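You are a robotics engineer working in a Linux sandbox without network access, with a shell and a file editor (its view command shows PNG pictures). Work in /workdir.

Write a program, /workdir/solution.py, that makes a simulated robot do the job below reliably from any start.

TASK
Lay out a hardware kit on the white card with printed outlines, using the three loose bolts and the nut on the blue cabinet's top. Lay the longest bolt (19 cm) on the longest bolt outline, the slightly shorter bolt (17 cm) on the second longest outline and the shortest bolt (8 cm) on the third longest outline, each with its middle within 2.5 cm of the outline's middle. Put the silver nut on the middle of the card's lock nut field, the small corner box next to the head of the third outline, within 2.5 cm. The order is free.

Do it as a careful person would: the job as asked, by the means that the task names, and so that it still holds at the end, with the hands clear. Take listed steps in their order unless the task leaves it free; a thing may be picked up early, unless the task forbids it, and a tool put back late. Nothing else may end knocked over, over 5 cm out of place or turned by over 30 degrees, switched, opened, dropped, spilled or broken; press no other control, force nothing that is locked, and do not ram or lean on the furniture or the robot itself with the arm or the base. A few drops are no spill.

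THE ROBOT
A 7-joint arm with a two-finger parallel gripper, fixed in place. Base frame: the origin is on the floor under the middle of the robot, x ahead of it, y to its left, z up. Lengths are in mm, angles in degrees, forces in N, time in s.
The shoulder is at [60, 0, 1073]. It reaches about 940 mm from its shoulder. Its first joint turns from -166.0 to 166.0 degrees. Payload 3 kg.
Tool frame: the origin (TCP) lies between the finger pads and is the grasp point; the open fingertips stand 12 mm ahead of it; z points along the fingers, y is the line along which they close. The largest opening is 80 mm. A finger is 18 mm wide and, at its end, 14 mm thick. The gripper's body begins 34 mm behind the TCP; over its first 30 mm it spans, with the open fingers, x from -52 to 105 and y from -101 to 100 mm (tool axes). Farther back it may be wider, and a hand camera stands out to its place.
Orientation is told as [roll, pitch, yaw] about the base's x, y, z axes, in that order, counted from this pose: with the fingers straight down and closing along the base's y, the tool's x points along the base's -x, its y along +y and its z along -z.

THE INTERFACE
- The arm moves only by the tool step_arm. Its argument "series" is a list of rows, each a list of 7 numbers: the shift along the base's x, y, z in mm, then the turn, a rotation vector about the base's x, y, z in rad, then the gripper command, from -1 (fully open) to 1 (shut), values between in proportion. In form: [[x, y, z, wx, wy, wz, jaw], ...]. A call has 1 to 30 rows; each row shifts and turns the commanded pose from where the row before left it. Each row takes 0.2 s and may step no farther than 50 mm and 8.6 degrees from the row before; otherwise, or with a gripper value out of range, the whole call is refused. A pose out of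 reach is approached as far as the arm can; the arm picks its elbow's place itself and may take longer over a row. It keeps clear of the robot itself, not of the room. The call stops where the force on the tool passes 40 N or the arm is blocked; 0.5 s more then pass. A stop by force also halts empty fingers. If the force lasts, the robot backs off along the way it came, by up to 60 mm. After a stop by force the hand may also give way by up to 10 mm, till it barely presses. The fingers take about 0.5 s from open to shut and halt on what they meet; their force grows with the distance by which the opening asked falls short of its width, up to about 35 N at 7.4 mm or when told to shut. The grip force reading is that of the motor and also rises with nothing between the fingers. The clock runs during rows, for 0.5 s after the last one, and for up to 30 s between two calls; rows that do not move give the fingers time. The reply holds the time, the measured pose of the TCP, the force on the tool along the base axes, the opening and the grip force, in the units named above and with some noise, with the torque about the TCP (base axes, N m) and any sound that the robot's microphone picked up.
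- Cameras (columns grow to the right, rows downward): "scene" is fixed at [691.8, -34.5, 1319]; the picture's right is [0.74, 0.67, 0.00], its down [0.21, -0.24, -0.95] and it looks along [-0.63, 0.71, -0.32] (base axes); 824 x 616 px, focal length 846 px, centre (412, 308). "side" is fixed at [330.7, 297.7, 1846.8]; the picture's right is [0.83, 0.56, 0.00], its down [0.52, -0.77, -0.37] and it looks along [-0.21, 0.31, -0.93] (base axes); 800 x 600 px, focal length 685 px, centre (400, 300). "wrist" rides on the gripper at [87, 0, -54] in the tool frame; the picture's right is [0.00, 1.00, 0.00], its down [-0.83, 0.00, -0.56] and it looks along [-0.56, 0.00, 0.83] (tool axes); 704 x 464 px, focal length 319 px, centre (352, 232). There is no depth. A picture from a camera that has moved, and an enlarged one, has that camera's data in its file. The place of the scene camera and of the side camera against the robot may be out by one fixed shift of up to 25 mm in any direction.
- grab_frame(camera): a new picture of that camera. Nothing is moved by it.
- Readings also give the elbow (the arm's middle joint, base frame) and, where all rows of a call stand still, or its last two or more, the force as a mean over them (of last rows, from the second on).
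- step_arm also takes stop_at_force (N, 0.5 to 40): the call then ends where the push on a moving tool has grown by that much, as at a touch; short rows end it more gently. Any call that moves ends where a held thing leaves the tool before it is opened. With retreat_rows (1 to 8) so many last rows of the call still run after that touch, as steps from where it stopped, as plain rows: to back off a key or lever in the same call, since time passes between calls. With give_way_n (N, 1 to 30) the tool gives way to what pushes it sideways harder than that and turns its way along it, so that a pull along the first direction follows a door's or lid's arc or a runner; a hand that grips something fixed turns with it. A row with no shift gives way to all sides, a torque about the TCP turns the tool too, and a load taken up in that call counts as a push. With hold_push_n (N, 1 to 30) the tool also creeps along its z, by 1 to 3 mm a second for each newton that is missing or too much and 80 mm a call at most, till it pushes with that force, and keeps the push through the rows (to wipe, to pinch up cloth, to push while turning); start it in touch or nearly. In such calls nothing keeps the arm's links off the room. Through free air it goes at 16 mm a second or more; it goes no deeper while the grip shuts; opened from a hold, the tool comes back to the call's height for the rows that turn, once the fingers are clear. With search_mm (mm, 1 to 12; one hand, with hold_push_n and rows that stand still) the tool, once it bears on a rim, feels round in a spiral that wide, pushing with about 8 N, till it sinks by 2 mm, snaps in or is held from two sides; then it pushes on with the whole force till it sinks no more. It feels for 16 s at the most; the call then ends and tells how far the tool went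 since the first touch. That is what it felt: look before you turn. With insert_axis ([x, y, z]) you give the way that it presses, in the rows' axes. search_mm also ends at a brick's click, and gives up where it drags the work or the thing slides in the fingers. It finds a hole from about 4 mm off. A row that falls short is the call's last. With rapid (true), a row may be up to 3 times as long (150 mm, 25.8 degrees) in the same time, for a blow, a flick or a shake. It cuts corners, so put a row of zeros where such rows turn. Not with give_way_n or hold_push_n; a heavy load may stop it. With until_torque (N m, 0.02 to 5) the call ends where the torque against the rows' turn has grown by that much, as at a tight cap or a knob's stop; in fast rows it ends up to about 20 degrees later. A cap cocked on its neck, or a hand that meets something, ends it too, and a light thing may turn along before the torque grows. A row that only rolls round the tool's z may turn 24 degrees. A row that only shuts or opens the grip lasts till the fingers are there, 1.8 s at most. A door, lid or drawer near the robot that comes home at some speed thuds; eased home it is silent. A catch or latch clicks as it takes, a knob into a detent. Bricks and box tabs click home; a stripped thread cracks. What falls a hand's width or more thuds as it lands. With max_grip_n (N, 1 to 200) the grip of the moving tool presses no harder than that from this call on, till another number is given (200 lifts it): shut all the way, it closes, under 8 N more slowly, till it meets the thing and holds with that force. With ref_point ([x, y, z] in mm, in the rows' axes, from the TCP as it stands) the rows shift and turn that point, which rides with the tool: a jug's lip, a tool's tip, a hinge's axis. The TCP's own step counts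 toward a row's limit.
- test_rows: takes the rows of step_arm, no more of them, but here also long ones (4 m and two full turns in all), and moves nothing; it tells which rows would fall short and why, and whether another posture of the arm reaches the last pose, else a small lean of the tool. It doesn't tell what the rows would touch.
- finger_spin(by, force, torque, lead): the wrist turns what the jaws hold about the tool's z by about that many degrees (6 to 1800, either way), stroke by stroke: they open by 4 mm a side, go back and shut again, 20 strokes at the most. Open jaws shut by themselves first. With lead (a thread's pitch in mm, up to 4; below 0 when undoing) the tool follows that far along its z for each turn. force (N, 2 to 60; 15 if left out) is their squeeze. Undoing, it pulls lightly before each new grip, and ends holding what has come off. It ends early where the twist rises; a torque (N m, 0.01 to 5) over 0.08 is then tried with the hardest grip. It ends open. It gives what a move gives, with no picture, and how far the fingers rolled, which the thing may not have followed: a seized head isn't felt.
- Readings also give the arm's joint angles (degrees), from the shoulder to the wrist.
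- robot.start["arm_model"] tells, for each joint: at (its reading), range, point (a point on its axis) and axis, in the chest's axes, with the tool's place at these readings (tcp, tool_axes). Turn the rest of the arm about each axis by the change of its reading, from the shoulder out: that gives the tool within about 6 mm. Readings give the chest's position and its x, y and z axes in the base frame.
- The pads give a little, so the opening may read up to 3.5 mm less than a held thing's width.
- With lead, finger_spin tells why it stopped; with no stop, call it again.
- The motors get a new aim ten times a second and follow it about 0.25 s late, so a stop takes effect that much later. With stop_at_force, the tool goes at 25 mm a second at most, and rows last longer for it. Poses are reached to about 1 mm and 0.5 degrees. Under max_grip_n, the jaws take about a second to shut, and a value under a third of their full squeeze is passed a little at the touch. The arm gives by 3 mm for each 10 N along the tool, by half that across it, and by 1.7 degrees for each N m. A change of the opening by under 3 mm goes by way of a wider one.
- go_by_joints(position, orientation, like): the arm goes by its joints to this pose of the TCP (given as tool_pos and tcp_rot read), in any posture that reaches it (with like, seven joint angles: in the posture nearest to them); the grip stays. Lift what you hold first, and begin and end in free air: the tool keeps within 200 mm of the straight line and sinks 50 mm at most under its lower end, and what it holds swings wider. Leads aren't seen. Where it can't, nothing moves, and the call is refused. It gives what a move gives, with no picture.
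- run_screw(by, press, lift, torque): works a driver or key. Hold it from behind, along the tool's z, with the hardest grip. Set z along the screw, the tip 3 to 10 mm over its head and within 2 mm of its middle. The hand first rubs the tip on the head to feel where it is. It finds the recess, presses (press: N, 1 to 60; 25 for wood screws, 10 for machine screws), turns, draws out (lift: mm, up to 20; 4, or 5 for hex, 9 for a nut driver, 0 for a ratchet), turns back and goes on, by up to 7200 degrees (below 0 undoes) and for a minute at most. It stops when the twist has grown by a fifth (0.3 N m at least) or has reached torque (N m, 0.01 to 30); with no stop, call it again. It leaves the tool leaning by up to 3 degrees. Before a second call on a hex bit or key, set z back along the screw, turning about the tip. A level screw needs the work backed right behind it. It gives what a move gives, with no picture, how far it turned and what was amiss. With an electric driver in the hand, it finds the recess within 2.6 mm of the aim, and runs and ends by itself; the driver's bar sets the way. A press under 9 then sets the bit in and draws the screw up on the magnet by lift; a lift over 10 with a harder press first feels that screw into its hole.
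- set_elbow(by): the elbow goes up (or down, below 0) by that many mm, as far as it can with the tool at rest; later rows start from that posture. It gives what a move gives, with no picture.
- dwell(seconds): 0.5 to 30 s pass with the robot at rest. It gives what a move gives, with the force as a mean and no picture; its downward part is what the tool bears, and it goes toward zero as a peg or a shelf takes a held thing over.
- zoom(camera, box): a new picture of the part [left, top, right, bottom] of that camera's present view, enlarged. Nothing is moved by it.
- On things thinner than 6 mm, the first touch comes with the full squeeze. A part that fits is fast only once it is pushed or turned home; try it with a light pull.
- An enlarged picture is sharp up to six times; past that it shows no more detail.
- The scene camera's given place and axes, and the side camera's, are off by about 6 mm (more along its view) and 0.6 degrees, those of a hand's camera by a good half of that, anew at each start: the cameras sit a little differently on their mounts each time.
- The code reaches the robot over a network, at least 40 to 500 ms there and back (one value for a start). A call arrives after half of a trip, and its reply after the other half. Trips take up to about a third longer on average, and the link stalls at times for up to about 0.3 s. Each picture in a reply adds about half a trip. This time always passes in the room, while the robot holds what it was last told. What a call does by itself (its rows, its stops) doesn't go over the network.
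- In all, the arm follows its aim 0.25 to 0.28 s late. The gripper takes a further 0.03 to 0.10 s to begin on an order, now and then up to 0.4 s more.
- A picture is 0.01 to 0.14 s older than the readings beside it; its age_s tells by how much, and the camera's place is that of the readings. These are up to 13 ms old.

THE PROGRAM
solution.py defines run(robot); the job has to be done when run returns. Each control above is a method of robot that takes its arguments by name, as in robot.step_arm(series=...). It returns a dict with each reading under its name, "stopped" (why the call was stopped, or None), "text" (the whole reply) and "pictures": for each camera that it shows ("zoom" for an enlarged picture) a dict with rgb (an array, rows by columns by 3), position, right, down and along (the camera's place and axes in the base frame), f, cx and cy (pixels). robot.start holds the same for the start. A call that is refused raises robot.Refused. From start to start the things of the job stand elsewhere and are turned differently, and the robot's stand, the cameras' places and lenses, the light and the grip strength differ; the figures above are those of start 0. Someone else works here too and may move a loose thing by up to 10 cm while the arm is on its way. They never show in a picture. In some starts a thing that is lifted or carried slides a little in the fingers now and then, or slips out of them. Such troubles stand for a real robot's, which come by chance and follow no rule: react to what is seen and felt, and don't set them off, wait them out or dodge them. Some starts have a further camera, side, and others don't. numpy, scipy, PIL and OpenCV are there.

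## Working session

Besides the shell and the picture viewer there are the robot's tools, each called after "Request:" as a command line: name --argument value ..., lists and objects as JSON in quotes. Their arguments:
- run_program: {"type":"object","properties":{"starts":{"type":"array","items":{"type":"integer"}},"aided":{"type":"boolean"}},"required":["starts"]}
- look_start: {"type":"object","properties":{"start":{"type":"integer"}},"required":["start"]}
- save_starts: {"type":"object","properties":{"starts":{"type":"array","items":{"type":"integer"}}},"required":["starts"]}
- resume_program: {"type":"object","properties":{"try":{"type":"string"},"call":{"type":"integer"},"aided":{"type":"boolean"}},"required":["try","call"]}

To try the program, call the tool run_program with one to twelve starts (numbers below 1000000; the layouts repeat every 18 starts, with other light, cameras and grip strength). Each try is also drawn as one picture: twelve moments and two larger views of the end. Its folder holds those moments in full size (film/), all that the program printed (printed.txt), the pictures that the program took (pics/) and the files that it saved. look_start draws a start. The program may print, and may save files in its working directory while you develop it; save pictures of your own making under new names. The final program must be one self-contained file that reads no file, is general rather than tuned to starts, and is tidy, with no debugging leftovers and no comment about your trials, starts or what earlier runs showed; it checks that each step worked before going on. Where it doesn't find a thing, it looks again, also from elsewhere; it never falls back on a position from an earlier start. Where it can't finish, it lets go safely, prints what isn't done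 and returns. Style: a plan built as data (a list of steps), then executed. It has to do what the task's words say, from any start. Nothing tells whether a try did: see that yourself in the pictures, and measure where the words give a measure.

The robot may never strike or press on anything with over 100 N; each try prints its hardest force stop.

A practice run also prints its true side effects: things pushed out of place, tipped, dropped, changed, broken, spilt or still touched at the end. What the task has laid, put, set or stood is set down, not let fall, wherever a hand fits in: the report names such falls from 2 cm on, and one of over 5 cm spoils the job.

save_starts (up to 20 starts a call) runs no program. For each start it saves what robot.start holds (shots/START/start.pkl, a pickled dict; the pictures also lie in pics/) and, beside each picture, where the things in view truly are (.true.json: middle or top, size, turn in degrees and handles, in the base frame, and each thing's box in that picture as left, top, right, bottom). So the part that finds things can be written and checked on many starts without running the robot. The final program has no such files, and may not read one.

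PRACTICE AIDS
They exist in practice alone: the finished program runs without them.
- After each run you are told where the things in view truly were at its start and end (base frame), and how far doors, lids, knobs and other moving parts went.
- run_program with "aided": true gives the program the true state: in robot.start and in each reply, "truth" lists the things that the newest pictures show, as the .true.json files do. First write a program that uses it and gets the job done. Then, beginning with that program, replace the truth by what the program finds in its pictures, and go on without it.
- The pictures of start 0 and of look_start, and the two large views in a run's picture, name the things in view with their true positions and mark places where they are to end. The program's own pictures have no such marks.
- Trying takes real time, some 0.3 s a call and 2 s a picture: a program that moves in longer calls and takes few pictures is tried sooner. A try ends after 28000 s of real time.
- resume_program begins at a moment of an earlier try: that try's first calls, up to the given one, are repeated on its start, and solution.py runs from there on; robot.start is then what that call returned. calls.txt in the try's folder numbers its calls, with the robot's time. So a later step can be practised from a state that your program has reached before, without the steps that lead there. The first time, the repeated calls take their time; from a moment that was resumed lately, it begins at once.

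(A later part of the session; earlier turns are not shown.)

```bash
cd /workdir && ls && wc -l src/* && cat runs/011_start51/dev.txt | head -150
```

```text
build.sh
core.py
dev.txt
dev_survey.py
dev_tail.py
m_scene0.png
m_scene1.png
m_side0.png
m_side1.png
m_wrist0.png
m_wrist1.png
mlib.py
o.png
p.out
pics
probe_tail.py
runs
shots
solution.py
src
start0
sub.py
t_cal.py
t_card.py
t_dbg.py
t_ev.py
t_feat.py
t_moves.py
t_parts.py
t_plan.py
t_pm.py
t_shots.py
t_stat.py
util.py
   96 src/00_head.py
  118 src/10_geometry.py
  204 src/20_card.py
  256 src/30_parts.py
  201 src/40_plan.py
  100 src/50_arm.py
  348 src/60_job.py
 1323 total
survey
    step 4.2 10  [545.5, 226.7, 1275.5] [-0.1, 5.0, 25.1] w 80.2 F [0.4, 0.4, -0.9] j7 -0.4 
    step 9.1 5  [562.6, 355.9, 1239.9] [-0.1, 5.1, -0.8] w 80.2 F [-0.7, -0.9, -0.4] j7 28.5 
    step 12.4 9  [558.7, 55.5, 1239.8] [-0.1, 5.1, -0.8] w 80.2 F [0.6, 0.0, -1.0] j7 13.4 
    step 16.7 12  [573.5, 264.4, 1210.5] [-0.3, 17.9, -70.7] w 80.2 F [0.0, 0.8, -0.1] j7 88.1 
    step 23.8 26  [597.1, 137.3, 1180.1] [0.1, -10.2, 99.2] w 80.2 F [0.0, 0.8, 0.8] j7 -89.1 
lay longest bolt
    step 37.6 14  [614.1, 439.4, 1020.6] [0.0, 0.0, 179.8] w 80.2 F [0.7, 0.9, 0.0] j7 -150.5 
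  obs#5 1.8s card  | long e-5.4,-0.3,-0 f0.94 s0.84
    step 41.3 2  [608.9, 440.0, 1021.6] [-0.1, 0.0, 179.8] w 25.7 F [0.3, -0.4, -0.4] j7 -150.2 
pick [609.  439.7 973.  180.    0.    0. ] open 26.0 bite 7.1 room 81 stretch 625
    step 42.9 4  [609.5, 438.9, 995.4] [-0.1, 0.0, 179.8] w 25.7 F [0.7, 0.3, 0.9] j7 -150.6 
    step 44.2 2  [608.7, 440.3, 992.8] [-0.1, 0.0, -179.7] w 25.7 F [-1.0, 0.2, -0.2] j7 -150.9 
    step 48.2 18 2.5 [609.8, 440.3, 972.4] [0.0, 0.0, -179.7] w 25.7 F [-0.5, 0.0, 0.0] j7 -151.1 stopped in row 16: the force on the tool changed by as much as was ask
    step 49.9 3  [610.4, 440.5, 972.5] [-0.1, 0.0, -179.7] w 11.3 F [0.0, -0.2, 0.1] j7 -151.2 
    step 51.8 5  [610.4, 440.2, 1010.8] [0.0, 0.0, -179.7] w 11.3 F [-0.4, -0.2, -0.9] j7 -150.2 
carry_to_outline
    step 56.2 18  [686.5, 256.2, 1010.5] [0.2, 0.0, 90.2] w 11.0 F [0.6, 0.2, -2.0] j7 -82.5 
  obs#6 1.7s card [ 0.5 -0.4] | shor e1.5,0.0,1 f0.92 s0.75
    step 59.8 2  [687.4, 256.8, 1010.7] [0.2, 0.0, 89.7] w 11.0 F [0.4, 0.8, -1.1] j7 -82.1 
set_down [686.  255.1 975.5  89.7   0.    0. ] room 113
    step 61.2 3  [686.4, 255.6, 1000.0] [0.2, 0.0, 89.7] w 11.0 F [0.0, 0.4, -1.9] j7 -82.3 
    step 62.5 2  [686.2, 255.8, 998.4] [-0.3, -0.1, 89.7] w 11.0 F [-0.8, -0.2, -1.4] j7 -82.4 
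    step 66.8 21 4.0 [686.2, 255.2, 975.1] [-0.2, -0.1, 89.7] w 11.0 F [0.6, -0.1, 0.2] j7 -83.7 stopped in row 17: the force on the tool changed by as much as was ask
let_go
    step 68.0 2  [686.2, 256.2, 975.3] [-0.2, -0.1, 89.7] w 11.0 F [0.0, -0.6, -1.0] j7 -83.6 
    step 69.2 2  [686.2, 256.1, 976.5] [-0.3, -0.1, 89.7] w 11.0 F [-0.2, -0.2, -1.8] j7 -83.5 
    step 71.1 3  [686.2, 256.1, 976.8] [-0.2, -0.1, 89.7] w 20.4 F [-0.3, -0.1, -0.5] j7 -83.5 
    step 72.8 4  [684.3, 255.2, 1021.5] [-0.3, -0.1, 89.7] w 20.4 F [-0.5, 0.0, 0.2] j7 -81.8 
check
    step 76.3 13  [578.9, 243.5, 1180.4] [0.2, 6.2, -0.1] w 79.5 F [0.0, -0.2, 0.0] j7 13.4 
  obs#7 3.4s card [-0.1 -0.6] | shor e-1.2,-0.4,3 f0.98 s1.00 SURE | long e0.4,-0.2,-1 f0.79 s1.00 SURE | seco e-0.5,-0.8,1 f0.97 s0.58 | lock e-1.9,2.3,-0 f0.91 s0.92
lay second longest bolt
    step 86.1 25  [553.2, -46.8, 1015.3] [0.0, 0.3, -179.1] w 79.5 F [0.5, 0.1, 0.0] j7 -147.3 
  obs#8 1.5s card  | long e289.3,-122.7,90 f0.98 s0.81 | seco e0.0,-0.4,0 f0.97 s0.90
    step 89.5 2  [552.8, -46.4, 1016.5] [0.0, 0.2, 180.0] w 26.4 F [0.0, 0.2, -0.1] j7 -146.5 
pick [551.1 -46.4 973.  180.    0.    0. ] open 26.0 bite 7.1 room 244 stretch 419
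    step 91.1 4  [551.4, -45.7, 991.8] [0.0, 0.2, 180.0] w 26.4 F [-0.8, 0.4, -0.5] j7 -145.3 
    step 92.4 2  [552.0, -46.3, 993.1] [0.0, -0.2, 180.0] w 26.4 F [-0.3, 0.2, 0.1] j7 -145.6 
    step 96.8 18 2.5 [551.4, -46.6, 972.3] [0.0, -0.2, 180.0] w 26.4 F [-0.2, -0.5, 0.7] j7 -145.0 stopped in row 18: the force on the tool changed by as much as was ask
    step 98.4 3  [551.4, -46.5, 972.3] [0.0, -0.2, 180.0] w 11.2 F [-0.2, -0.5, 0.0] j7 -145.0 
    step 100.3 5  [551.2, -46.3, 1010.9] [0.0, -0.3, 180.0] w 11.2 F [-0.5, -0.1, -2.2] j7 -146.5 
carry_to_outline
    step 104.5 17  [641.8, 266.5, 1010.7] [0.0, 0.2, 89.9] w 11.4 F [-1.0, -0.1, -1.5] j7 -42.2 
  obs#9 2.4s card [ 0.3 -0.4] | shor e1.1,0.4,3 f0.91 s0.64 | long e-0.7,-0.1,-1 f0.92 s0.66
    step 108.7 2  [641.8, 266.2, 1010.8] [0.0, 0.2, 90.0] w 11.4 F [-0.9, -0.3, -2.5] j7 -42.2 
set_down [642.8 265.9 975.3  90.1   0.    0. ] room 157
    step 110.1 3  [643.3, 264.9, 1000.1] [0.0, 0.2, 90.0] w 11.4 F [-0.2, 0.0, -0.4] j7 -41.9 
    step 111.4 2  [642.7, 266.9, 999.2] [0.0, -0.3, 90.0] w 11.4 F [0.4, -0.1, -1.4] j7 -41.8 
    step 115.7 21 4.0 [643.2, 267.0, 975.0] [0.0, -0.5, 90.0] w 11.4 F [-0.1, -0.4, 0.7] j7 -40.7 stopped in row 17: the force on the tool changed by as much as was ask
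let_go
    step 117.0 2  [643.1, 266.1, 975.5] [0.0, -0.3, 90.0] w 11.4 F [0.4, 0.3, -1.5] j7 -40.8 
    step 118.7 3  [643.1, 266.1, 975.6] [0.0, -0.3, 90.0] w 20.2 F [-0.5, -0.3, 0.4] j7 -40.8 
    step 120.3 4  [641.6, 265.2, 1020.3] [0.0, -0.3, 90.0] w 20.2 F [-0.5, 0.3, 0.5] j7 -42.3 
check
    step 124.0 14  [580.3, 244.1, 1180.6] [0.1, 6.4, 0.1] w 79.7 F [0.6, 0.2, -0.2] j7 32.2 
  obs#10 3.5s card [-0.6 -0.1] | seco e0.9,-0.4,-1 f0.90 s1.00 SURE | shor e-1.2,-0.4,3 f0.97 s1.00 SURE | long e0.3,-0.3,-1 f0.83 s1.00 SURE | lock e-2.4,2.5,-0 f0.91 s0.91
lay shortest bolt
    step 132.0 15  [679.3, 262.2, 1029.9] [-2.6, 0.9, -81.1] w 79.7 F [-0.1, 0.5, -0.1] j7 118.9  out of reach, approached as far as the arm can: row 12 (row 12: joint 1, 7 at its end (1 is at the shoulder); short by 12.0 mm and 6.0 degrees)
  TROUBLE in lay the arm was held up (out of reach)
recover
check
    step 135.4 13  [579.1, 243.7, 1178.5] [-0.3, 5.8, -0.2] w 79.7 F [0.0, -0.3, 0.6] j7 39.2 
  obs#11 3.0s card [-0.3 -0.3] | shor e-1.0,-0.8,4 f0.97 s1.00 SURE | seco e0.8,-0.3,-1 f0.90 s1.00 SURE | long e0.0,-0.0,-1 f0.80 s1.00 SURE | lock e-3.5,2.8,-0 f0.89 s0.98 SURE
lay shortest bolt
    step 142.8 15  [679.8, 262.6, 1030.4] [-3.1, 0.5, -80.7] w 79.7 F [-0.1, -1.3, -0.3] j7 118.9  out of reach, approached as far as the arm can: row 12 (row 12: joint 1, 7 at its end (1 is at the shoulder); short by 12.0 mm and 6.0 degrees)
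  TROUBLE in lay the arm was held up (out of reach)
recover
check
    step 146.2 13  [581.0, 245.3, 1179.8] [0.0, 6.0, 0.1] w 79.7 F [0.6, 0.1, 0.3] j7 39.8 
  obs#12 3.1s card [-1.  -0.2] | seco e1.0,-0.2,-1 f0.89 s1.00 SURE | long e0.4,-0.1,-1 f0.82 s1.00 SURE | shor e-1.5,-0.6,3 f0.97 s1.00 SURE | lock e-2.4,2.1,-0 f0.93 s0.88
lay shortest bolt
    step 153.9 16  [680.0, 262.1, 1028.7] [-2.6, 0.8, -81.2] w 79.7 F [-0.1, -0.9, -0.5] j7 119.3  out of reach, approached as far as the arm can: row 13 (row 13: joint 1, 7 at its end (1 is at the shoulder); short by 14.0 mm and 6.0 degrees)
  TROUBLE in lay the arm was held up (out of reach)
recover
check
    step 157.4 13  [576.5, 244.3, 1180.5] [0.1, 5.9, 0.3] w 79.7 F [0.0, 0.1, 0.5] j7 38.9 
  obs#13 3.1s card [-0.3 -0. ] | seco e0.8,-0.5,-1 f0.90 s1.00 SURE | shor e-1.2,-0.2,3 f0.97 s1.00 SURE | long e0.4,-0.3,-1 f0.81 s1.00 SURE | lock e-2.5,2.4,-0 f0.92 s0.92
lay shortest bolt
    step 165.1 15  [678.2, 263.2, 1031.1] [-2.7, 0.4, -80.7] w 79.7 F [1.0, -0.8, 0.7] j7 119.2  out of reach, approached as far as the arm can: row 12 (row 12: joint 1, 7 at its end (1 is at the shoulder); short by 14.0 mm and 6.0 degrees)
  TROUBLE in lay the arm was held up (out of reach)
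recover
check
    step 168.5 13  [579.9, 242.6, 1179.2] [-0.1, 6.1, 0.1] w 79.7 F [-0.9, 0.6, 0.9] j7 39.2 
  obs#14 3.0s card [-0.3 -0.1] | seco e0.9,-0.3,-1 f0.90 s1.00 SURE | long e0.5,-0.1,-1 f0.83 s1.00 SURE | shor e-1.5,-0.8,3 f0.97 s1.00 SURE | lock e-2.7,2.5,-0 f0.94 s0.96 SURE
lay shortest bolt
    step 175.7 15  [677.6, 260.4, 1030.6] [-2.9, 0.5, -81.4] w 79.7 F [0.9, -0.9, 0.3] j7 119.5  out of reach, approached as far as the arm can: row 12 (row 12: joint 1, 7 at its end (1 is at the shoulder); short by 11.0 mm and 6.0 degrees)
  TROUBLE in lay the arm was held up (out of reach)
recover
check
    step 179.2 13  [579.6, 244.1, 1178.5] [0.3, 5.7, 0.1] w 79.7 F [0.6, 0.0, 0.2] j7 38.5 
  obs#15 3.3s card [-0.7 -0.6] | seco e1.0,-0.4,-1 f0.90 s1.00 SURE | long e0.4,-0.3,-1 f0.83 s1.00 SURE | shor e-1.5,-0.3,3 f0.98 s1.00 SURE | lock e-2.7,2.5,-0 f0.95 s0.89
lay shortest bolt
    step 186.8 15  [679.8, 261.7, 1029.0] [-2.9, 0.2, -80.5] w 79.7 F [0.9, 0.2, -0.4] j7 118.7  out of reach, approached as far as the arm can: row 12 (row 12: joint 1, 7 at its end (1 is at the shoulder); short by 13.0 mm and 6.0 degrees)
  TROUBLE in lay the arm was held up (out of reach)
recover
check
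    step 190.2 13  [580.3, 245.8, 1180.8] [0.2, 6.4, 0.0] w 79.7 F [0.1, -0.3, 0.4] j7 39.7 
  obs#16 3.4s card [-0.4 -0.5] | seco e1.0,-0.5,-1 f0.89 s1.00 SURE | shor e-1.4,-0.6,4 f0.97 s1.00 SURE | long e0.3,-0.3,-1 f0.80 s1.00 SURE | lock e-2.3,2.5,-0 f0.93 s0.86
lay shortest bolt
    step 197.9 15  [678.3, 262.4, 1029.2] [-2.8, 0.6, -80.8] w 79.7 F [-0.4, 0.3, 0.5] j7 119.0  out of reach, approached as far as the arm can: row 12 (row 12: joint 1, 7 at its end (1 is at the shoulder); short by 12.0 mm and 6.0 degrees)
  TROUBLE in lay the arm was held up (out of reach)
recover
check
    step 201.4 13  [581.8, 243.2, 1181.6] [0.2, 6.3, -0.1] w 79.7 F [0.1, -0.8, 0.4] j7 39.3 
  obs#17 4.1s card [-0.4 -0.7] | seco e1.0,-0.5,-1 f0.90 s1.00 SURE | long e0.6,-0.2,-1 f0.83 s1.00 SURE | shor e-1.5,-0.3,3 f0.98 s1.00 SURE | lock e-2.5,2.4,-0 f0.94 s0.94
lay lock nut
    step 209.0 10  [779.9, 128.0, 1016.4] [0.1, 0.4, 14.6] w 79.7 F [0.4, 0.1, 0.7] j7 14.8 
  obs#18 2.8s card  | seco e-71.2,129.0,156 f0.77 s0.11 | shor e-101.2,53.8,-3 f0.95 s0.57 | lock e-1.5,0.4,-0 f0.93 s1.00 SURE
    step 213.7 2  [779.9, 130.4, 1017.4] [0.1, 0.3, 14.6] w 35.5 F [-0.5, 0.3, -0.4] j7 15.0 
pick [777.6 131.8 973.   15.    0.    0. ] open 36.0 bite 5.5 room 65 stretch 650
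    step 215.3 4  [777.1, 131.0, 992.2] [0.1, 0.3, 14.6] w 35.5 F [0.7, 0.8, 0.6] j7 16.1 
    step 216.6 2  [777.7, 131.9, 992.4] [0.0, -0.1, 15.1] w 35.5 F [0.0, -0.7, 0.1] j7 15.8 
    step 220.9 18 2.5 [779.3, 132.5, 972.3] [0.0, -0.1, 15.1] w 35.5 F [0.7, -0.1, 0.2] j7 15.8 stopped in row 17: the force on the tool changed by as much as was ask
    step 222.6 3  [779.3, 132.5, 972.3] [0.0, -0.1, 15.1] w 18.4 F [0.3, 0.5, -0.2] j7 15.8 
    step 224.5 5  [779.3, 133.2, 1011.1] [0.0, -0.1, 15.1] w 18.4 F [-0.5, -0.2, -0.8] j7 14.9 
carry_to_outline
    step 228.1 13  [558.9, 321.0, 1010.2] [0.0, -0.1, 15.1] w 18.4 F [0.9, 0.3, -0.4] j7 41.6 
  obs#19 1.4s card [-0.  -0.1]
    step 231.1 1  [559.0, 321.0, 1010.1] [0.0, -0.1, 15.1] w 18.4 F [0.2, -0.5, 1.0] j7 41.6 
set_down [558.4 320.8 975.3  15.    0.    0. ] room 191
    step 232.6 3  [559.1, 322.0, 998.9] [0.0, -0.2, 15.1] w 18.4 F [0.0, -0.1, -0.6] j7 42.2 
    step 233.8 2  [558.7, 319.9, 998.7] [0.1, 0.4, 15.0] w 18.4 F [0.2, -0.7, 0.5] j7 41.9 
    step 238.0 21 4.0 [557.6, 318.7, 975.1] [0.1, 0.4, 15.1] w 18.4 F [-0.1, 0.9, 0.2] j7 43.1 stopped in row 17: the force on the tool changed by as much as was ask
let_go
    step 239.3 2  [557.7, 318.7, 975.2] [0.1, 0.4, 15.1] w 18.4 F [0.4, -0.2, 1.1] j7 43.1 
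    step 240.6 2  [557.8, 317.9, 976.4] [0.1, 0.4, 15.1] w 18.4 F [1.1, -0.1, -0.4] j7 42.9 
    step 242.3 3  [557.9, 317.8, 976.4] [0.1, 0.4, 15.1] w 30.5 F [0.3, 0.5, 0.1] j7 42.9 
    step 244.0 4  [557.9, 319.7, 1022.1] [0.1, 0.4, 15.1] w 30.5 F [-0.3, -0.1, 0.0] j7 41.0 
check
    step 246.1 6  [580.4, 248.6, 1179.9] [0.2, 6.0, -0.3] w 80.3 F [0.9, -0.5, 0.0] j7 41.8 
  obs#20 4.1s card [-0.5 -0.3] | seco e0.9,-0.2,-1 f0.89 s1.00 SURE | shor e-1.4,-0.9,3 f0.97 s1.00 SURE | long e0.3,0.0,-1 f0.83 s1.00 SURE | lock e-0.1,1.9,-0 f0.80 s1.00 SURE
inspect
check
    step 252.0 2  [580.4, 248.0, 1180.0] [0.2, 6.0, -0.2] w 80.3 F [-0.4, -0.6, -0.2] j7 41.7 
  obs#21 4.0s card [-0.9 -0.8] | seco e1.2,-0.5,-1 f0.89 s1.00 SURE | long e0.5,-0.4,-1 f0.83 s1.00 SURE | shor e-1.7,-0.3,3 f0.97 s1.00 SURE | lock e0.4,2.0,-0 f0.83 s1.00 SURE
lay shortest bolt
    step 260.5 15  [680.4, 261.1, 1031.7] [-2.7, 0.6, -81.0] w 80.3 F [-0.1, -1.1, 0.4] j7 119.3  out of reach, approached as far as the arm can: row 12 (row 12: joint 1, 7 at its end (1 is at the shoulder); short by 14.0 mm and 6.0 degrees)
  TROUBLE in lay the arm was held up (out of reach)
recover
check
    step 264.0 13  [578.2, 246.0, 1178.8] [-0.2, 5.7, 0.0] w 80.3 F [-0.8, 0.8, -0.5] j7 39.6 
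  obs#22 3.3s card [-0.3 -0.3] | seco e1.0,-0.2,-1 f0.89 s1.00 SURE | long e0.5,0.0,-1 f0.83 s1.00 SURE | shor e-1.3,-1.0,3 f0.97 s1.00 SURE | lock e-0.1,2.3,-0 f0.78 s1.00 SURE
lay shortest bolt
    step 271.6 15  [680.3, 260.3, 1027.6] [-3.0, 0.6, -80.9] w 80.3 F [0.0, 0.2, 0.0] j7 118.8  out of reach, approached as far as the arm can: row 12 (row 12: joint 1, 7 at its end (1 is at the shoulder); short by 13.0 mm and 6.0 degrees)
  TROUBLE in lay the arm was held up (out of reach)
recover
check
    step 275.0 13  [578.2, 247.8, 1179.8] [0.2, 5.9, 0.2] w 80.3 F [-0.4, -1.0, -0.1] j7 39.6 
  obs#23 4.0s card [-0.8 -0.3] | seco e0.7,-0.5,-1 f0.90 s1.00 SURE | long e0.1,-0.4,-1 f0.84 s1.00 SURE | shor e-1.0,-0.4,3 f0.97 s1.00 SURE | lock e0.4,1.6,-0 f0.86 s1.00 SURE
```

```bash
cd /workdir && cat src/00_head.py src/10_geometry.py src/40_plan.py
```

```text
"""Lay three bolts and a lock nut on their printed outlines on the kit card.

The cabinet's top, the card and the parts are found in the hand camera's pictures.
Lengths are in mm, angles in degrees, forces in N; places are in the robot's base frame.
"""
from contextlib import suppress
from dataclasses import dataclass, replace
from functools import cache, cached_property
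from itertools import product

import cv2
import numpy as np
from scipy import ndimage
from scipy.optimize import least_squares, minimize
from scipy.spatial.transform import Rotation


@dataclass(frozen=True)
class Part:
    name: str
    length: float       # overall; the nut's width across its flats
    shank: float        # diameter; the nut's width across its flats
    head: float         # width across the corners
    height: float       # of its top when it lies flat
    field: tuple        # middle of its outline on the card

    @property
    def is_bolt(self):
        return self.length > 2 * self.head

    @property
    def across(self):
        """Its greatest width where the fingers take it."""
        return self.shank if self.is_bolt else self.head


LONGEST = Part("longest bolt", 188, 12, 21, 18, (-4.2, 65.4))
SECOND = Part("second longest bolt", 168, 12, 21, 18, (-15.4, 23.6))
SHORTEST = Part("shortest bolt", 81, 10, 18, 16, (-55.3, -16.4))
NUT = Part("lock nut", 19, 19, 22, 12, (-76.2, -61.2))
PARTS = (LONGEST, SECOND, SHORTEST, NUT)
HEAD_LENGTH = 7.5

# The card, from its middle: x along the text, y to the title. The printed heads lie towards -x.
CARD_HALF = np.array([119.0, 100.0])
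CARD_THICKNESS = 3.0
CARD_TINT = 0.03        # how much greener and bluer than the mat it is, in log ratios
PRINT_BOXES = [(-101, 52, 93, 79), (-101, 10, 70, 37), (-101, -29, -10, -4), (-101, -76, -52, -47),
               (18, -25, 86, 7), (-26, -80, 25, -35), (45, -75, 94, -41),
               (-91, 59, 90, 71), (-92, 18, 69, 30), (-90, -22, -14, -12),
               (-98, 55, -91, 76), (-100, 13, -92, 34), (-96, -26, -90, -8), (-8, -45, 8, -40)]
PRINT_THREADS = [(62, 59, 90, 71), (40, 18, 69, 30), (-40, -22, -14, -12), (-4, -75, 4, -45)]
PRINT_TEXTS = [(-85, 53, 87), (93, 104, 86.5), (-19, 5, 49), (-43, 29, 44.5), (-15, 0, 39.5),
               (-33, -10, 7.5), (-57, 14, 3), (-29, -14, -2), (-67, -43, -32), (-84, -26, -36.5),
               (-62, -48, -41.5), (40, 66, -28), (40, 65, -32.5), (45, 60, -37), (-87, -63, -78),
               (-99, -50, -82.5), (-82, -68, -87), (-12, 12, -82.5), (-23, 23, -87), (-7, 7, -92),
               (57, 81, -77), (43, 95, -81.5), (62, 76, -86)]
PRINT_RINGS = [(-88, -61, 10), (-88, -61, 6), (-65, -61, 10), (-65, -61, 6),
               (52, -9, 8), (52, -9, 4), (69, -57, 12), (69, -57, 6)]

# The cabinet's top, from its middle: x to its back, y to its left.
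TOP_HALF = np.array([228.3, 339.5])
RIM_WIDTH, RIM_HEIGHT = 8.0, 10.0
WALL_X = 233.0          # the wall behind it
CUPBOARD_Y = 420.0      # the side of the tall cupboard next to it

# Seeing.
PLAN_HEIGHT = 8.0       # over the mat, of the level on which pictures are searched for parts
MIN_FILL = 0.4          # least mean evidence in a part's outline
MIN_PRINT_MATCH = 0.33  # least correlation with the card's print
MIN_EDGE_MATCH = 0.55   # least share of the card's edge that has to show

# The robot. The hand's points are in the tool frame.
SHOULDER = np.array([60.0, 0.0, 1073.0])
WRIST_RANGE = (240.0, 703.0)        # of the wrist's distance from the shoulder
EASY_TWIST = (-105.0, 195.0)        # of the hand's yaw against the arm's bearing; beyond it the elbow swings out
FULL_OPENING = 80.0
FINGER_WIDTH, FINGER_THICKNESS, FINGER_REACH = 18.0, 14.0, 12.2
FINGER_BLINDS = (((-2.5, 16), (-11, 13.5)), ((3, 30), (-45, -8)))   # spans outwards from the pad and along z
HAND = np.array([*product((-20, 20), np.linspace(-92, 92, 9), [-34]),              # body
                 *product((-22, 22), (-100.5, 104), [-44]), *product((-32, 32), (-100.5, 104), [-125]),
                 *product([-52], (-15, 15), (-44, -85)),                            # box on its back
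                 *product([91], (-13, 0, 13), [-37]), *product([105], (-13, 13), [-58]),   # camera
                 *product([70], (-13, 13), [-51]), *product([84], (-13, 13), [-72]),
                 *product([88], [-45], (-128, -178)), *product([45], [-88], (-128, -178)),  # wrist
                 *product((-58, 58), [0], (-128, -290)), *product([0], (-58, 58), (-128, -290))], float)
STILL = [0.0] * 6

# Handling.
HOVER = 45.0            # distance from which the hand takes its last look at a part
CARRY = 38.0            # height at which a part is carried: just clear of the others and of the rim
MIN_ROOM = 5.0          # least distance of the hand from the wall and the cupboard
MIN_BITE = 2.2          # least depth of the fingertips past a part's axis
LETTING_GO = 8.0        # how much wider than a part the fingers open to let it go
ON_TARGET = 8.0         # a part farther than this from its outline's middle is laid again
TOLERANCE = 25.0        # what the task allows


# ---------------------------------------------------------------- geometry

def heading(angle):
    return np.array([np.cos(np.radians(angle)), np.sin(np.radians(angle))])


def bearing(vector):
    return float(np.degrees(np.arctan2(vector[1], vector[0])))


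def wrapped(angle):
    return (angle + 180.0) % 360.0 - 180.0


def at_height(xy, z):
    xy = np.asarray(xy, float)
    return np.concatenate([xy, np.broadcast_to(z, xy.shape[:-1])[..., None]], axis=-1)


@dataclass(frozen=True, eq=False)
class Frame:
    """A level frame: its origin, the bearing of its x axis and its height."""
    xy: np.ndarray
    angle: float
    z: float

    @property
    def axes(self):
        return np.array([heading(self.angle), heading(self.angle + 90)])

    def world(self, local):
        return self.xy + np.asarray(local, float) @ self.axes

    def local(self, world):
        return (np.asarray(world, float)[..., :2] - self.xy) @ self.axes.T


@dataclass(frozen=True, eq=False)
class View:
    """A picture with its camera. The rows of axes are its right, down and along."""
    rgb: np.ndarray
    position: np.ndarray
    axes: np.ndarray
    f: float
    centre: np.ndarray
    blinds: tuple = ()      # corners of the convex bodies, such as the fingers, that hide the scene

    @staticmethod
    def of(picture):
        return View(np.asarray(picture["rgb"], np.float32), np.array(picture["position"], float),
                    np.array([picture[key] for key in ("right", "down", "along")], float),
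                    picture["f"], np.array([picture["cx"], picture["cy"]]) - 0.5)

    @cached_property
    def clear(self):
        mask = np.ones(self.rgb.shape[:2], np.float32)
        for corners in self.blinds:
            outline = np.clip(self.pixels(corners), -2e4, 2e4).astype(np.int32)
            cv2.fillConvexPoly(mask, cv2.convexHull(outline), 0)
        return mask

    @cached_property
    def whiteness(self):
        return self.rgb.min(axis=2)

    @cached_property
    def blueness(self):
        red, _, blue = cv2.split(blurred(self.rgb, 0.7))
        return (blue - red) / (blue + red + 20)

    def remounted(self, mount):
        """The view with its camera shifted (mount[:3]) and turned (mount[3:]) in its own axes."""
        turn = Rotation.from_rotvec(mount[3:], degrees=True).as_matrix()
        return replace(self, position=self.position + mount[:3] @ self.axes, axes=turn.T @ self.axes)

    def pixels(self, points):
        seen = (points - self.position) @ self.axes.T
        return self.centre + self.f * seen[..., :2] / np.maximum(seen[..., 2:], 1e-3)

    def on_level(self, pixels, z):
        rays = at_height((pixels - self.centre) / self.f, 1.0) @ self.axes
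        return self.position[:2] + rays[..., :2] * (z - self.position[2]) / rays[..., 2:]

    def sample(self, image, points):
        """The image's values at a 2-d array of points, and which of the points are in sight."""
        where = np.clip(self.pixels(points), -1e4, 1e4).astype(np.float32)
        values = cv2.remap(image, where, None, cv2.INTER_LINEAR, borderMode=cv2.BORDER_REPLICATE)
        return values, cv2.remap(self.clear, where, None, cv2.INTER_LINEAR) > 0.99

    def from_above(self, image, frame, half, step):
        """The image as a plan of the frame's level: columns along its x, rows along its y."""
        return self.sample(image, at_height(frame.world(grid(half, step)), frame.z))


def grid(half, step):
    counts = (np.asarray(half) / step).astype(int)
    return np.stack(np.meshgrid(*[np.arange(-n, n + 1) * step for n in counts]), axis=-1)


def box_distance(points, half):
    """Distance of points from the edge of a centred box; below zero inside it."""
    beyond = np.abs(points) - half
    return np.maximum(beyond[..., 0], beyond[..., 1])


def blurred(image, sigma):
    return cv2.GaussianBlur(image.astype(np.float32), (0, 0), sigma)


def correlate(image, kernel):
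    return cv2.filter2D(image.astype(np.float32), -1, kernel.astype(np.float32),
                        borderType=cv2.BORDER_CONSTANT)


def disc(diameter):
    return cv2.getStructuringElement(cv2.MORPH_ELLIPSE, (diameter, diameter))


# ---------------------------------------------------------------- planning the hand's poses

@dataclass(frozen=True, eq=False)
class Pose:
    """A pose of the TCP. Pitch below zero leans the hand to its camera's side; yaw doesn't wrap."""
    position: np.ndarray
    yaw: float
    pitch: float = 0.0
    roll: float = 0.0

    @cached_property
    def rotation(self):
        turn = Rotation.from_euler("xyz", [self.roll, self.pitch, self.yaw], degrees=True)
        return turn.as_matrix() @ np.diag([-1.0, 1.0, -1.0])

    @property
    def numbers(self):
        return np.array([*self.position, self.yaw, self.pitch, self.roll])

    def points(self, in_tool):
        return self.position + np.asarray(in_tool, float) @ self.rotation.T

    def at(self, z):
        return replace(self, position=at_height(self.position[:2], z))

    def shifted(self, by):
        return replace(self, position=self.position + by)

    def backed_off(self, distance):
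        return self.shifted(-distance * self.rotation[:, 2])

    @property
    def twist(self):
        return self.yaw - bearing(self.position - SHOULDER)

    @cached_property
    def wrist(self):
        """The wrist's middle: behind the hand, and off its axis towards the shoulder."""
        axis, flange = self.rotation[:, 2], self.points([0, 0, -207])
        inwards = SHOULDER - flange - axis * ((SHOULDER - flange) @ axis)
        return flange + 88 * inwards / np.linalg.norm(inwards)

    @property
    def stretch(self):
        return np.linalg.norm(self.wrist - SHOULDER)

    @property
    def reachable(self):
        return WRIST_RANGE[0] < self.stretch < WRIST_RANGE[1]

    def room(self, top):
        """Distance of the hand and the wrist from the wall and the cupboard."""
        farthest = np.maximum(top.local(self.points(HAND)).max(axis=0), top.local(self.wrist) + 105)
        return float(([WALL_X, CUPBOARD_Y] - farthest).min())


def unwound(yaw, xy):
    """The yaw, plus whole turns, that lies nearest to the middle of the wrist's range at a place."""
    middle = bearing(xy - SHOULDER[:2]) + np.mean(EASY_TWIST)
    return middle + wrapped(yaw - middle)


def fingertips(opening):
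    across = opening / 2 + np.linspace(0, FINGER_THICKNESS, 3)
    return np.array(list(product(np.linspace(-0.5, 0.5, 3) * FINGER_WIDTH, [*across, *-across], [FINGER_REACH])))


def headroom(pose, in_tool, scene, margin):
    """How far these points of the hand stand over the things under them."""
    points = pose.points(in_tool)
    return float((points[:, 2] - scene.heights(points[:, :2], margin)).min())


def awkwardness(pose, scene):
    """A cost for a pose near the walls or the arm's limits; infinite where the hand doesn't fit."""
    room = pose.room(scene.top)
    if not pose.reachable or room < MIN_ROOM or headroom(pose, HAND, scene, 8) < 4:
        return np.inf
    overtwist = abs(pose.twist - np.clip(pose.twist, *EASY_TWIST))
    return 0.6 * max(0, 16 - room) + 0.2 * max(0, pose.stretch - 685) + 0.2 * overtwist


@dataclass(frozen=True, eq=False)
class Grasp:
    lying: Lying
    pose: Pose
    opening: float
    bite: float         # depth of the fingertips past the part's axis


def release_pose(grasp, goal, scene):
    """The cost and the pose at which the grasped part would rest at the goal."""
    lying, part = grasp.lying, grasp.lying.part
    if not scene.has_room_for(goal):
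        return np.inf, None
    turns = [goal.angle - lying.angle] if part.is_bolt else np.arange(0, 360, 15.0)
    rise = scene.axis_height(goal) - scene.axis_height(lying)
    others = scene.without(part)
    options = [(np.inf, None)]
    for turn in turns:
        xy = Frame(goal.xy, turn, 0.0).world(grasp.pose.position[:2] - lying.xy)
        pose = replace(grasp.pose, position=at_height(xy, grasp.pose.position[2] + rise),
                       yaw=unwound(grasp.pose.yaw + turn, xy))
        if headroom(pose, fingertips(part.across + LETTING_GO), others, 1.5) > -CARD_THICKNESS - 2:
            options.append((awkwardness(pose, others) + 0.01 * abs(pose.yaw - grasp.pose.yaw), pose))
    return min(options, key=lambda option: option[0])


def grip_poses(lying, scene, rolls):
    """Each pose with the fingertips at a part's axis, with a cost for its lean and its lack of balance."""
    part = lying.part
    if part.is_bolt:
        yaws, balance = lying.angle + np.array([0, 180]), 0.035 * part.length
        offsets = np.array([0, 8, -8, 16, -16, 24, -24]) * np.sqrt(part.length / SHORTEST.length)
    else:
        yaws, balance, offsets = scene.top.angle + np.arange(0, 360, 15), 0.0, [0.0]
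    for offset in offsets:
        grip = at_height(lying.along(balance + offset), scene.axis_height(lying, balance + offset))
        for yaw, pitch, roll in product(yaws, (0, -8, -15, -22, 8, 15), rolls):
            pose = Pose(grip, unwound(yaw, grip[:2]), pitch, roll)
            yield 0.15 * abs(offset) + 0.2 * abs(pitch) + 0.4 * abs(roll) + 0.004 * abs(pose.twist), pose


def plan_grasp(lying, scene, rolls=(0, 3, -3, 6, -6, 9, -9), plays=(7.0, 4.5)):
    """The best grasp with which the part can also be laid on its outline; None if there is none."""
    part, others, bare = lying.part, scene.without(lying.part), replace(scene, parts={})
    best, best_cost = None, np.inf
    for least_cost, pose in sorted(grip_poses(lying, scene, rolls), key=lambda option: option[0]):
        if least_cost > best_cost:
            break
        at_axis = pose.backed_off(FINGER_REACH)
        if not at_axis.reachable or at_axis.room(scene.top) < MIN_ROOM:
            continue
        for play in plays:
            opening = part.across + 2 * play
            gap = headroom(at_axis.backed_off(-4), fingertips(opening), others, 3)
            bite = 4 + (gap - 0.5) / -at_axis.rotation[2, 2]
            grasp = Grasp(lying, at_axis.backed_off(-bite), opening, bite)
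            cost = least_cost + 2 * max(0, 5 - bite) + max(plays) - play
            if bite > MIN_BITE and cost < best_cost:
                cost += awkwardness(grasp.pose, scene) + release_pose(grasp, scene.goal(part), bare)[0]
                if cost < best_cost:
                    best, best_cost = grasp, cost
    return best


@dataclass(frozen=True, eq=False)
class Nudge:
    """A push with the side of the fingertips that brings a part out from the rim or the walls."""
    pose: Pose
    opening: float
    shift: np.ndarray


def pusher_poses(lying, direction, opening, scene):
    """Each way to stand the fingertips behind a part, on the rim if need be, with its cost."""
    part, others = lying.part, scene.without(lying.part)
    radius, axis = part.across / 2, scene.axis_height(lying)
    for side, lean in product((1, -1), (0, 8, 15, 22)):
        yaw = unwound(direction + (180 if side > 0 else 0), lying.xy)
        gap = 3.5 + 8 * np.tan(np.radians(lean))
        edge = Pose(at_height(lying.xy - (radius + gap) * heading(direction), axis), yaw, -side * lean)
        pose = replace(edge, position=edge.points([-side * FINGER_WIDTH / 2, 0, -FINGER_REACH]))
        rise = max(0.5 - headroom(pose, fingertips(opening), others, 1), scene.card.z + 1.5 - axis)
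        if rise < 0.62 * part.shank / 2:
            pose = pose.shifted([0, 0, rise])
            yield awkwardness(pose, scene) + 0.1 * lean + max(0, rise), pose, gap


def plan_nudge(lying, scene):
    """The shortest push after which the part can be grasped; None if there is none."""
    part = lying.part
    directions = lying.angle + np.array([90, -90]) if part.is_bolt else scene.top.angle + np.arange(0, 360, 45)
    opening = 20.0 if part.is_bolt else 0.0
    pushers = {direction: min(pusher_poses(lying, direction, opening, scene), default=(np.inf,),
                              key=lambda option: option[0]) for direction in directions}
    open_ways = sorted((d for d in directions if np.isfinite(pushers[d][0])), key=lambda d: pushers[d][0])
    for distance in range(10, 90, 5):
        for direction in list(open_ways):
            moved = replace(lying, xy=lying.xy + distance * heading(direction))
            if not scene.has_room_for(moved):
                open_ways.remove(direction)
            elif plan_grasp(moved, scene.with_part(moved), rolls=[0], plays=[7.0]):
                _, pose, gap = pushers[direction]
                return Nudge(pose, opening, at_height((gap + distance + 3) * heading(direction), 0.0))
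    return None


def pulled_in(pose, top):
    """The pose, shifted to where the hand and a bolt in it can turn all round."""
    xy = top.world(np.minimum(top.local(pose.position), [WALL_X - 150, CUPBOARD_Y - 150])) - SHOULDER[:2]
    xy *= np.clip(np.linalg.norm(xy), 370, 680) / np.linalg.norm(xy)
    return replace(pose, position=at_height(SHOULDER[:2] + xy, pose.position[2]))


def viewpoint(xy, yaw, height, top):
    """A pose from which the hand's camera looks steeply down on a place."""
    xy = xy - (0.5 * height - 70) * heading(yaw)
    return pulled_in(Pose(at_height(xy, top.z + height), unwound(yaw, xy), 6.0), top)
```

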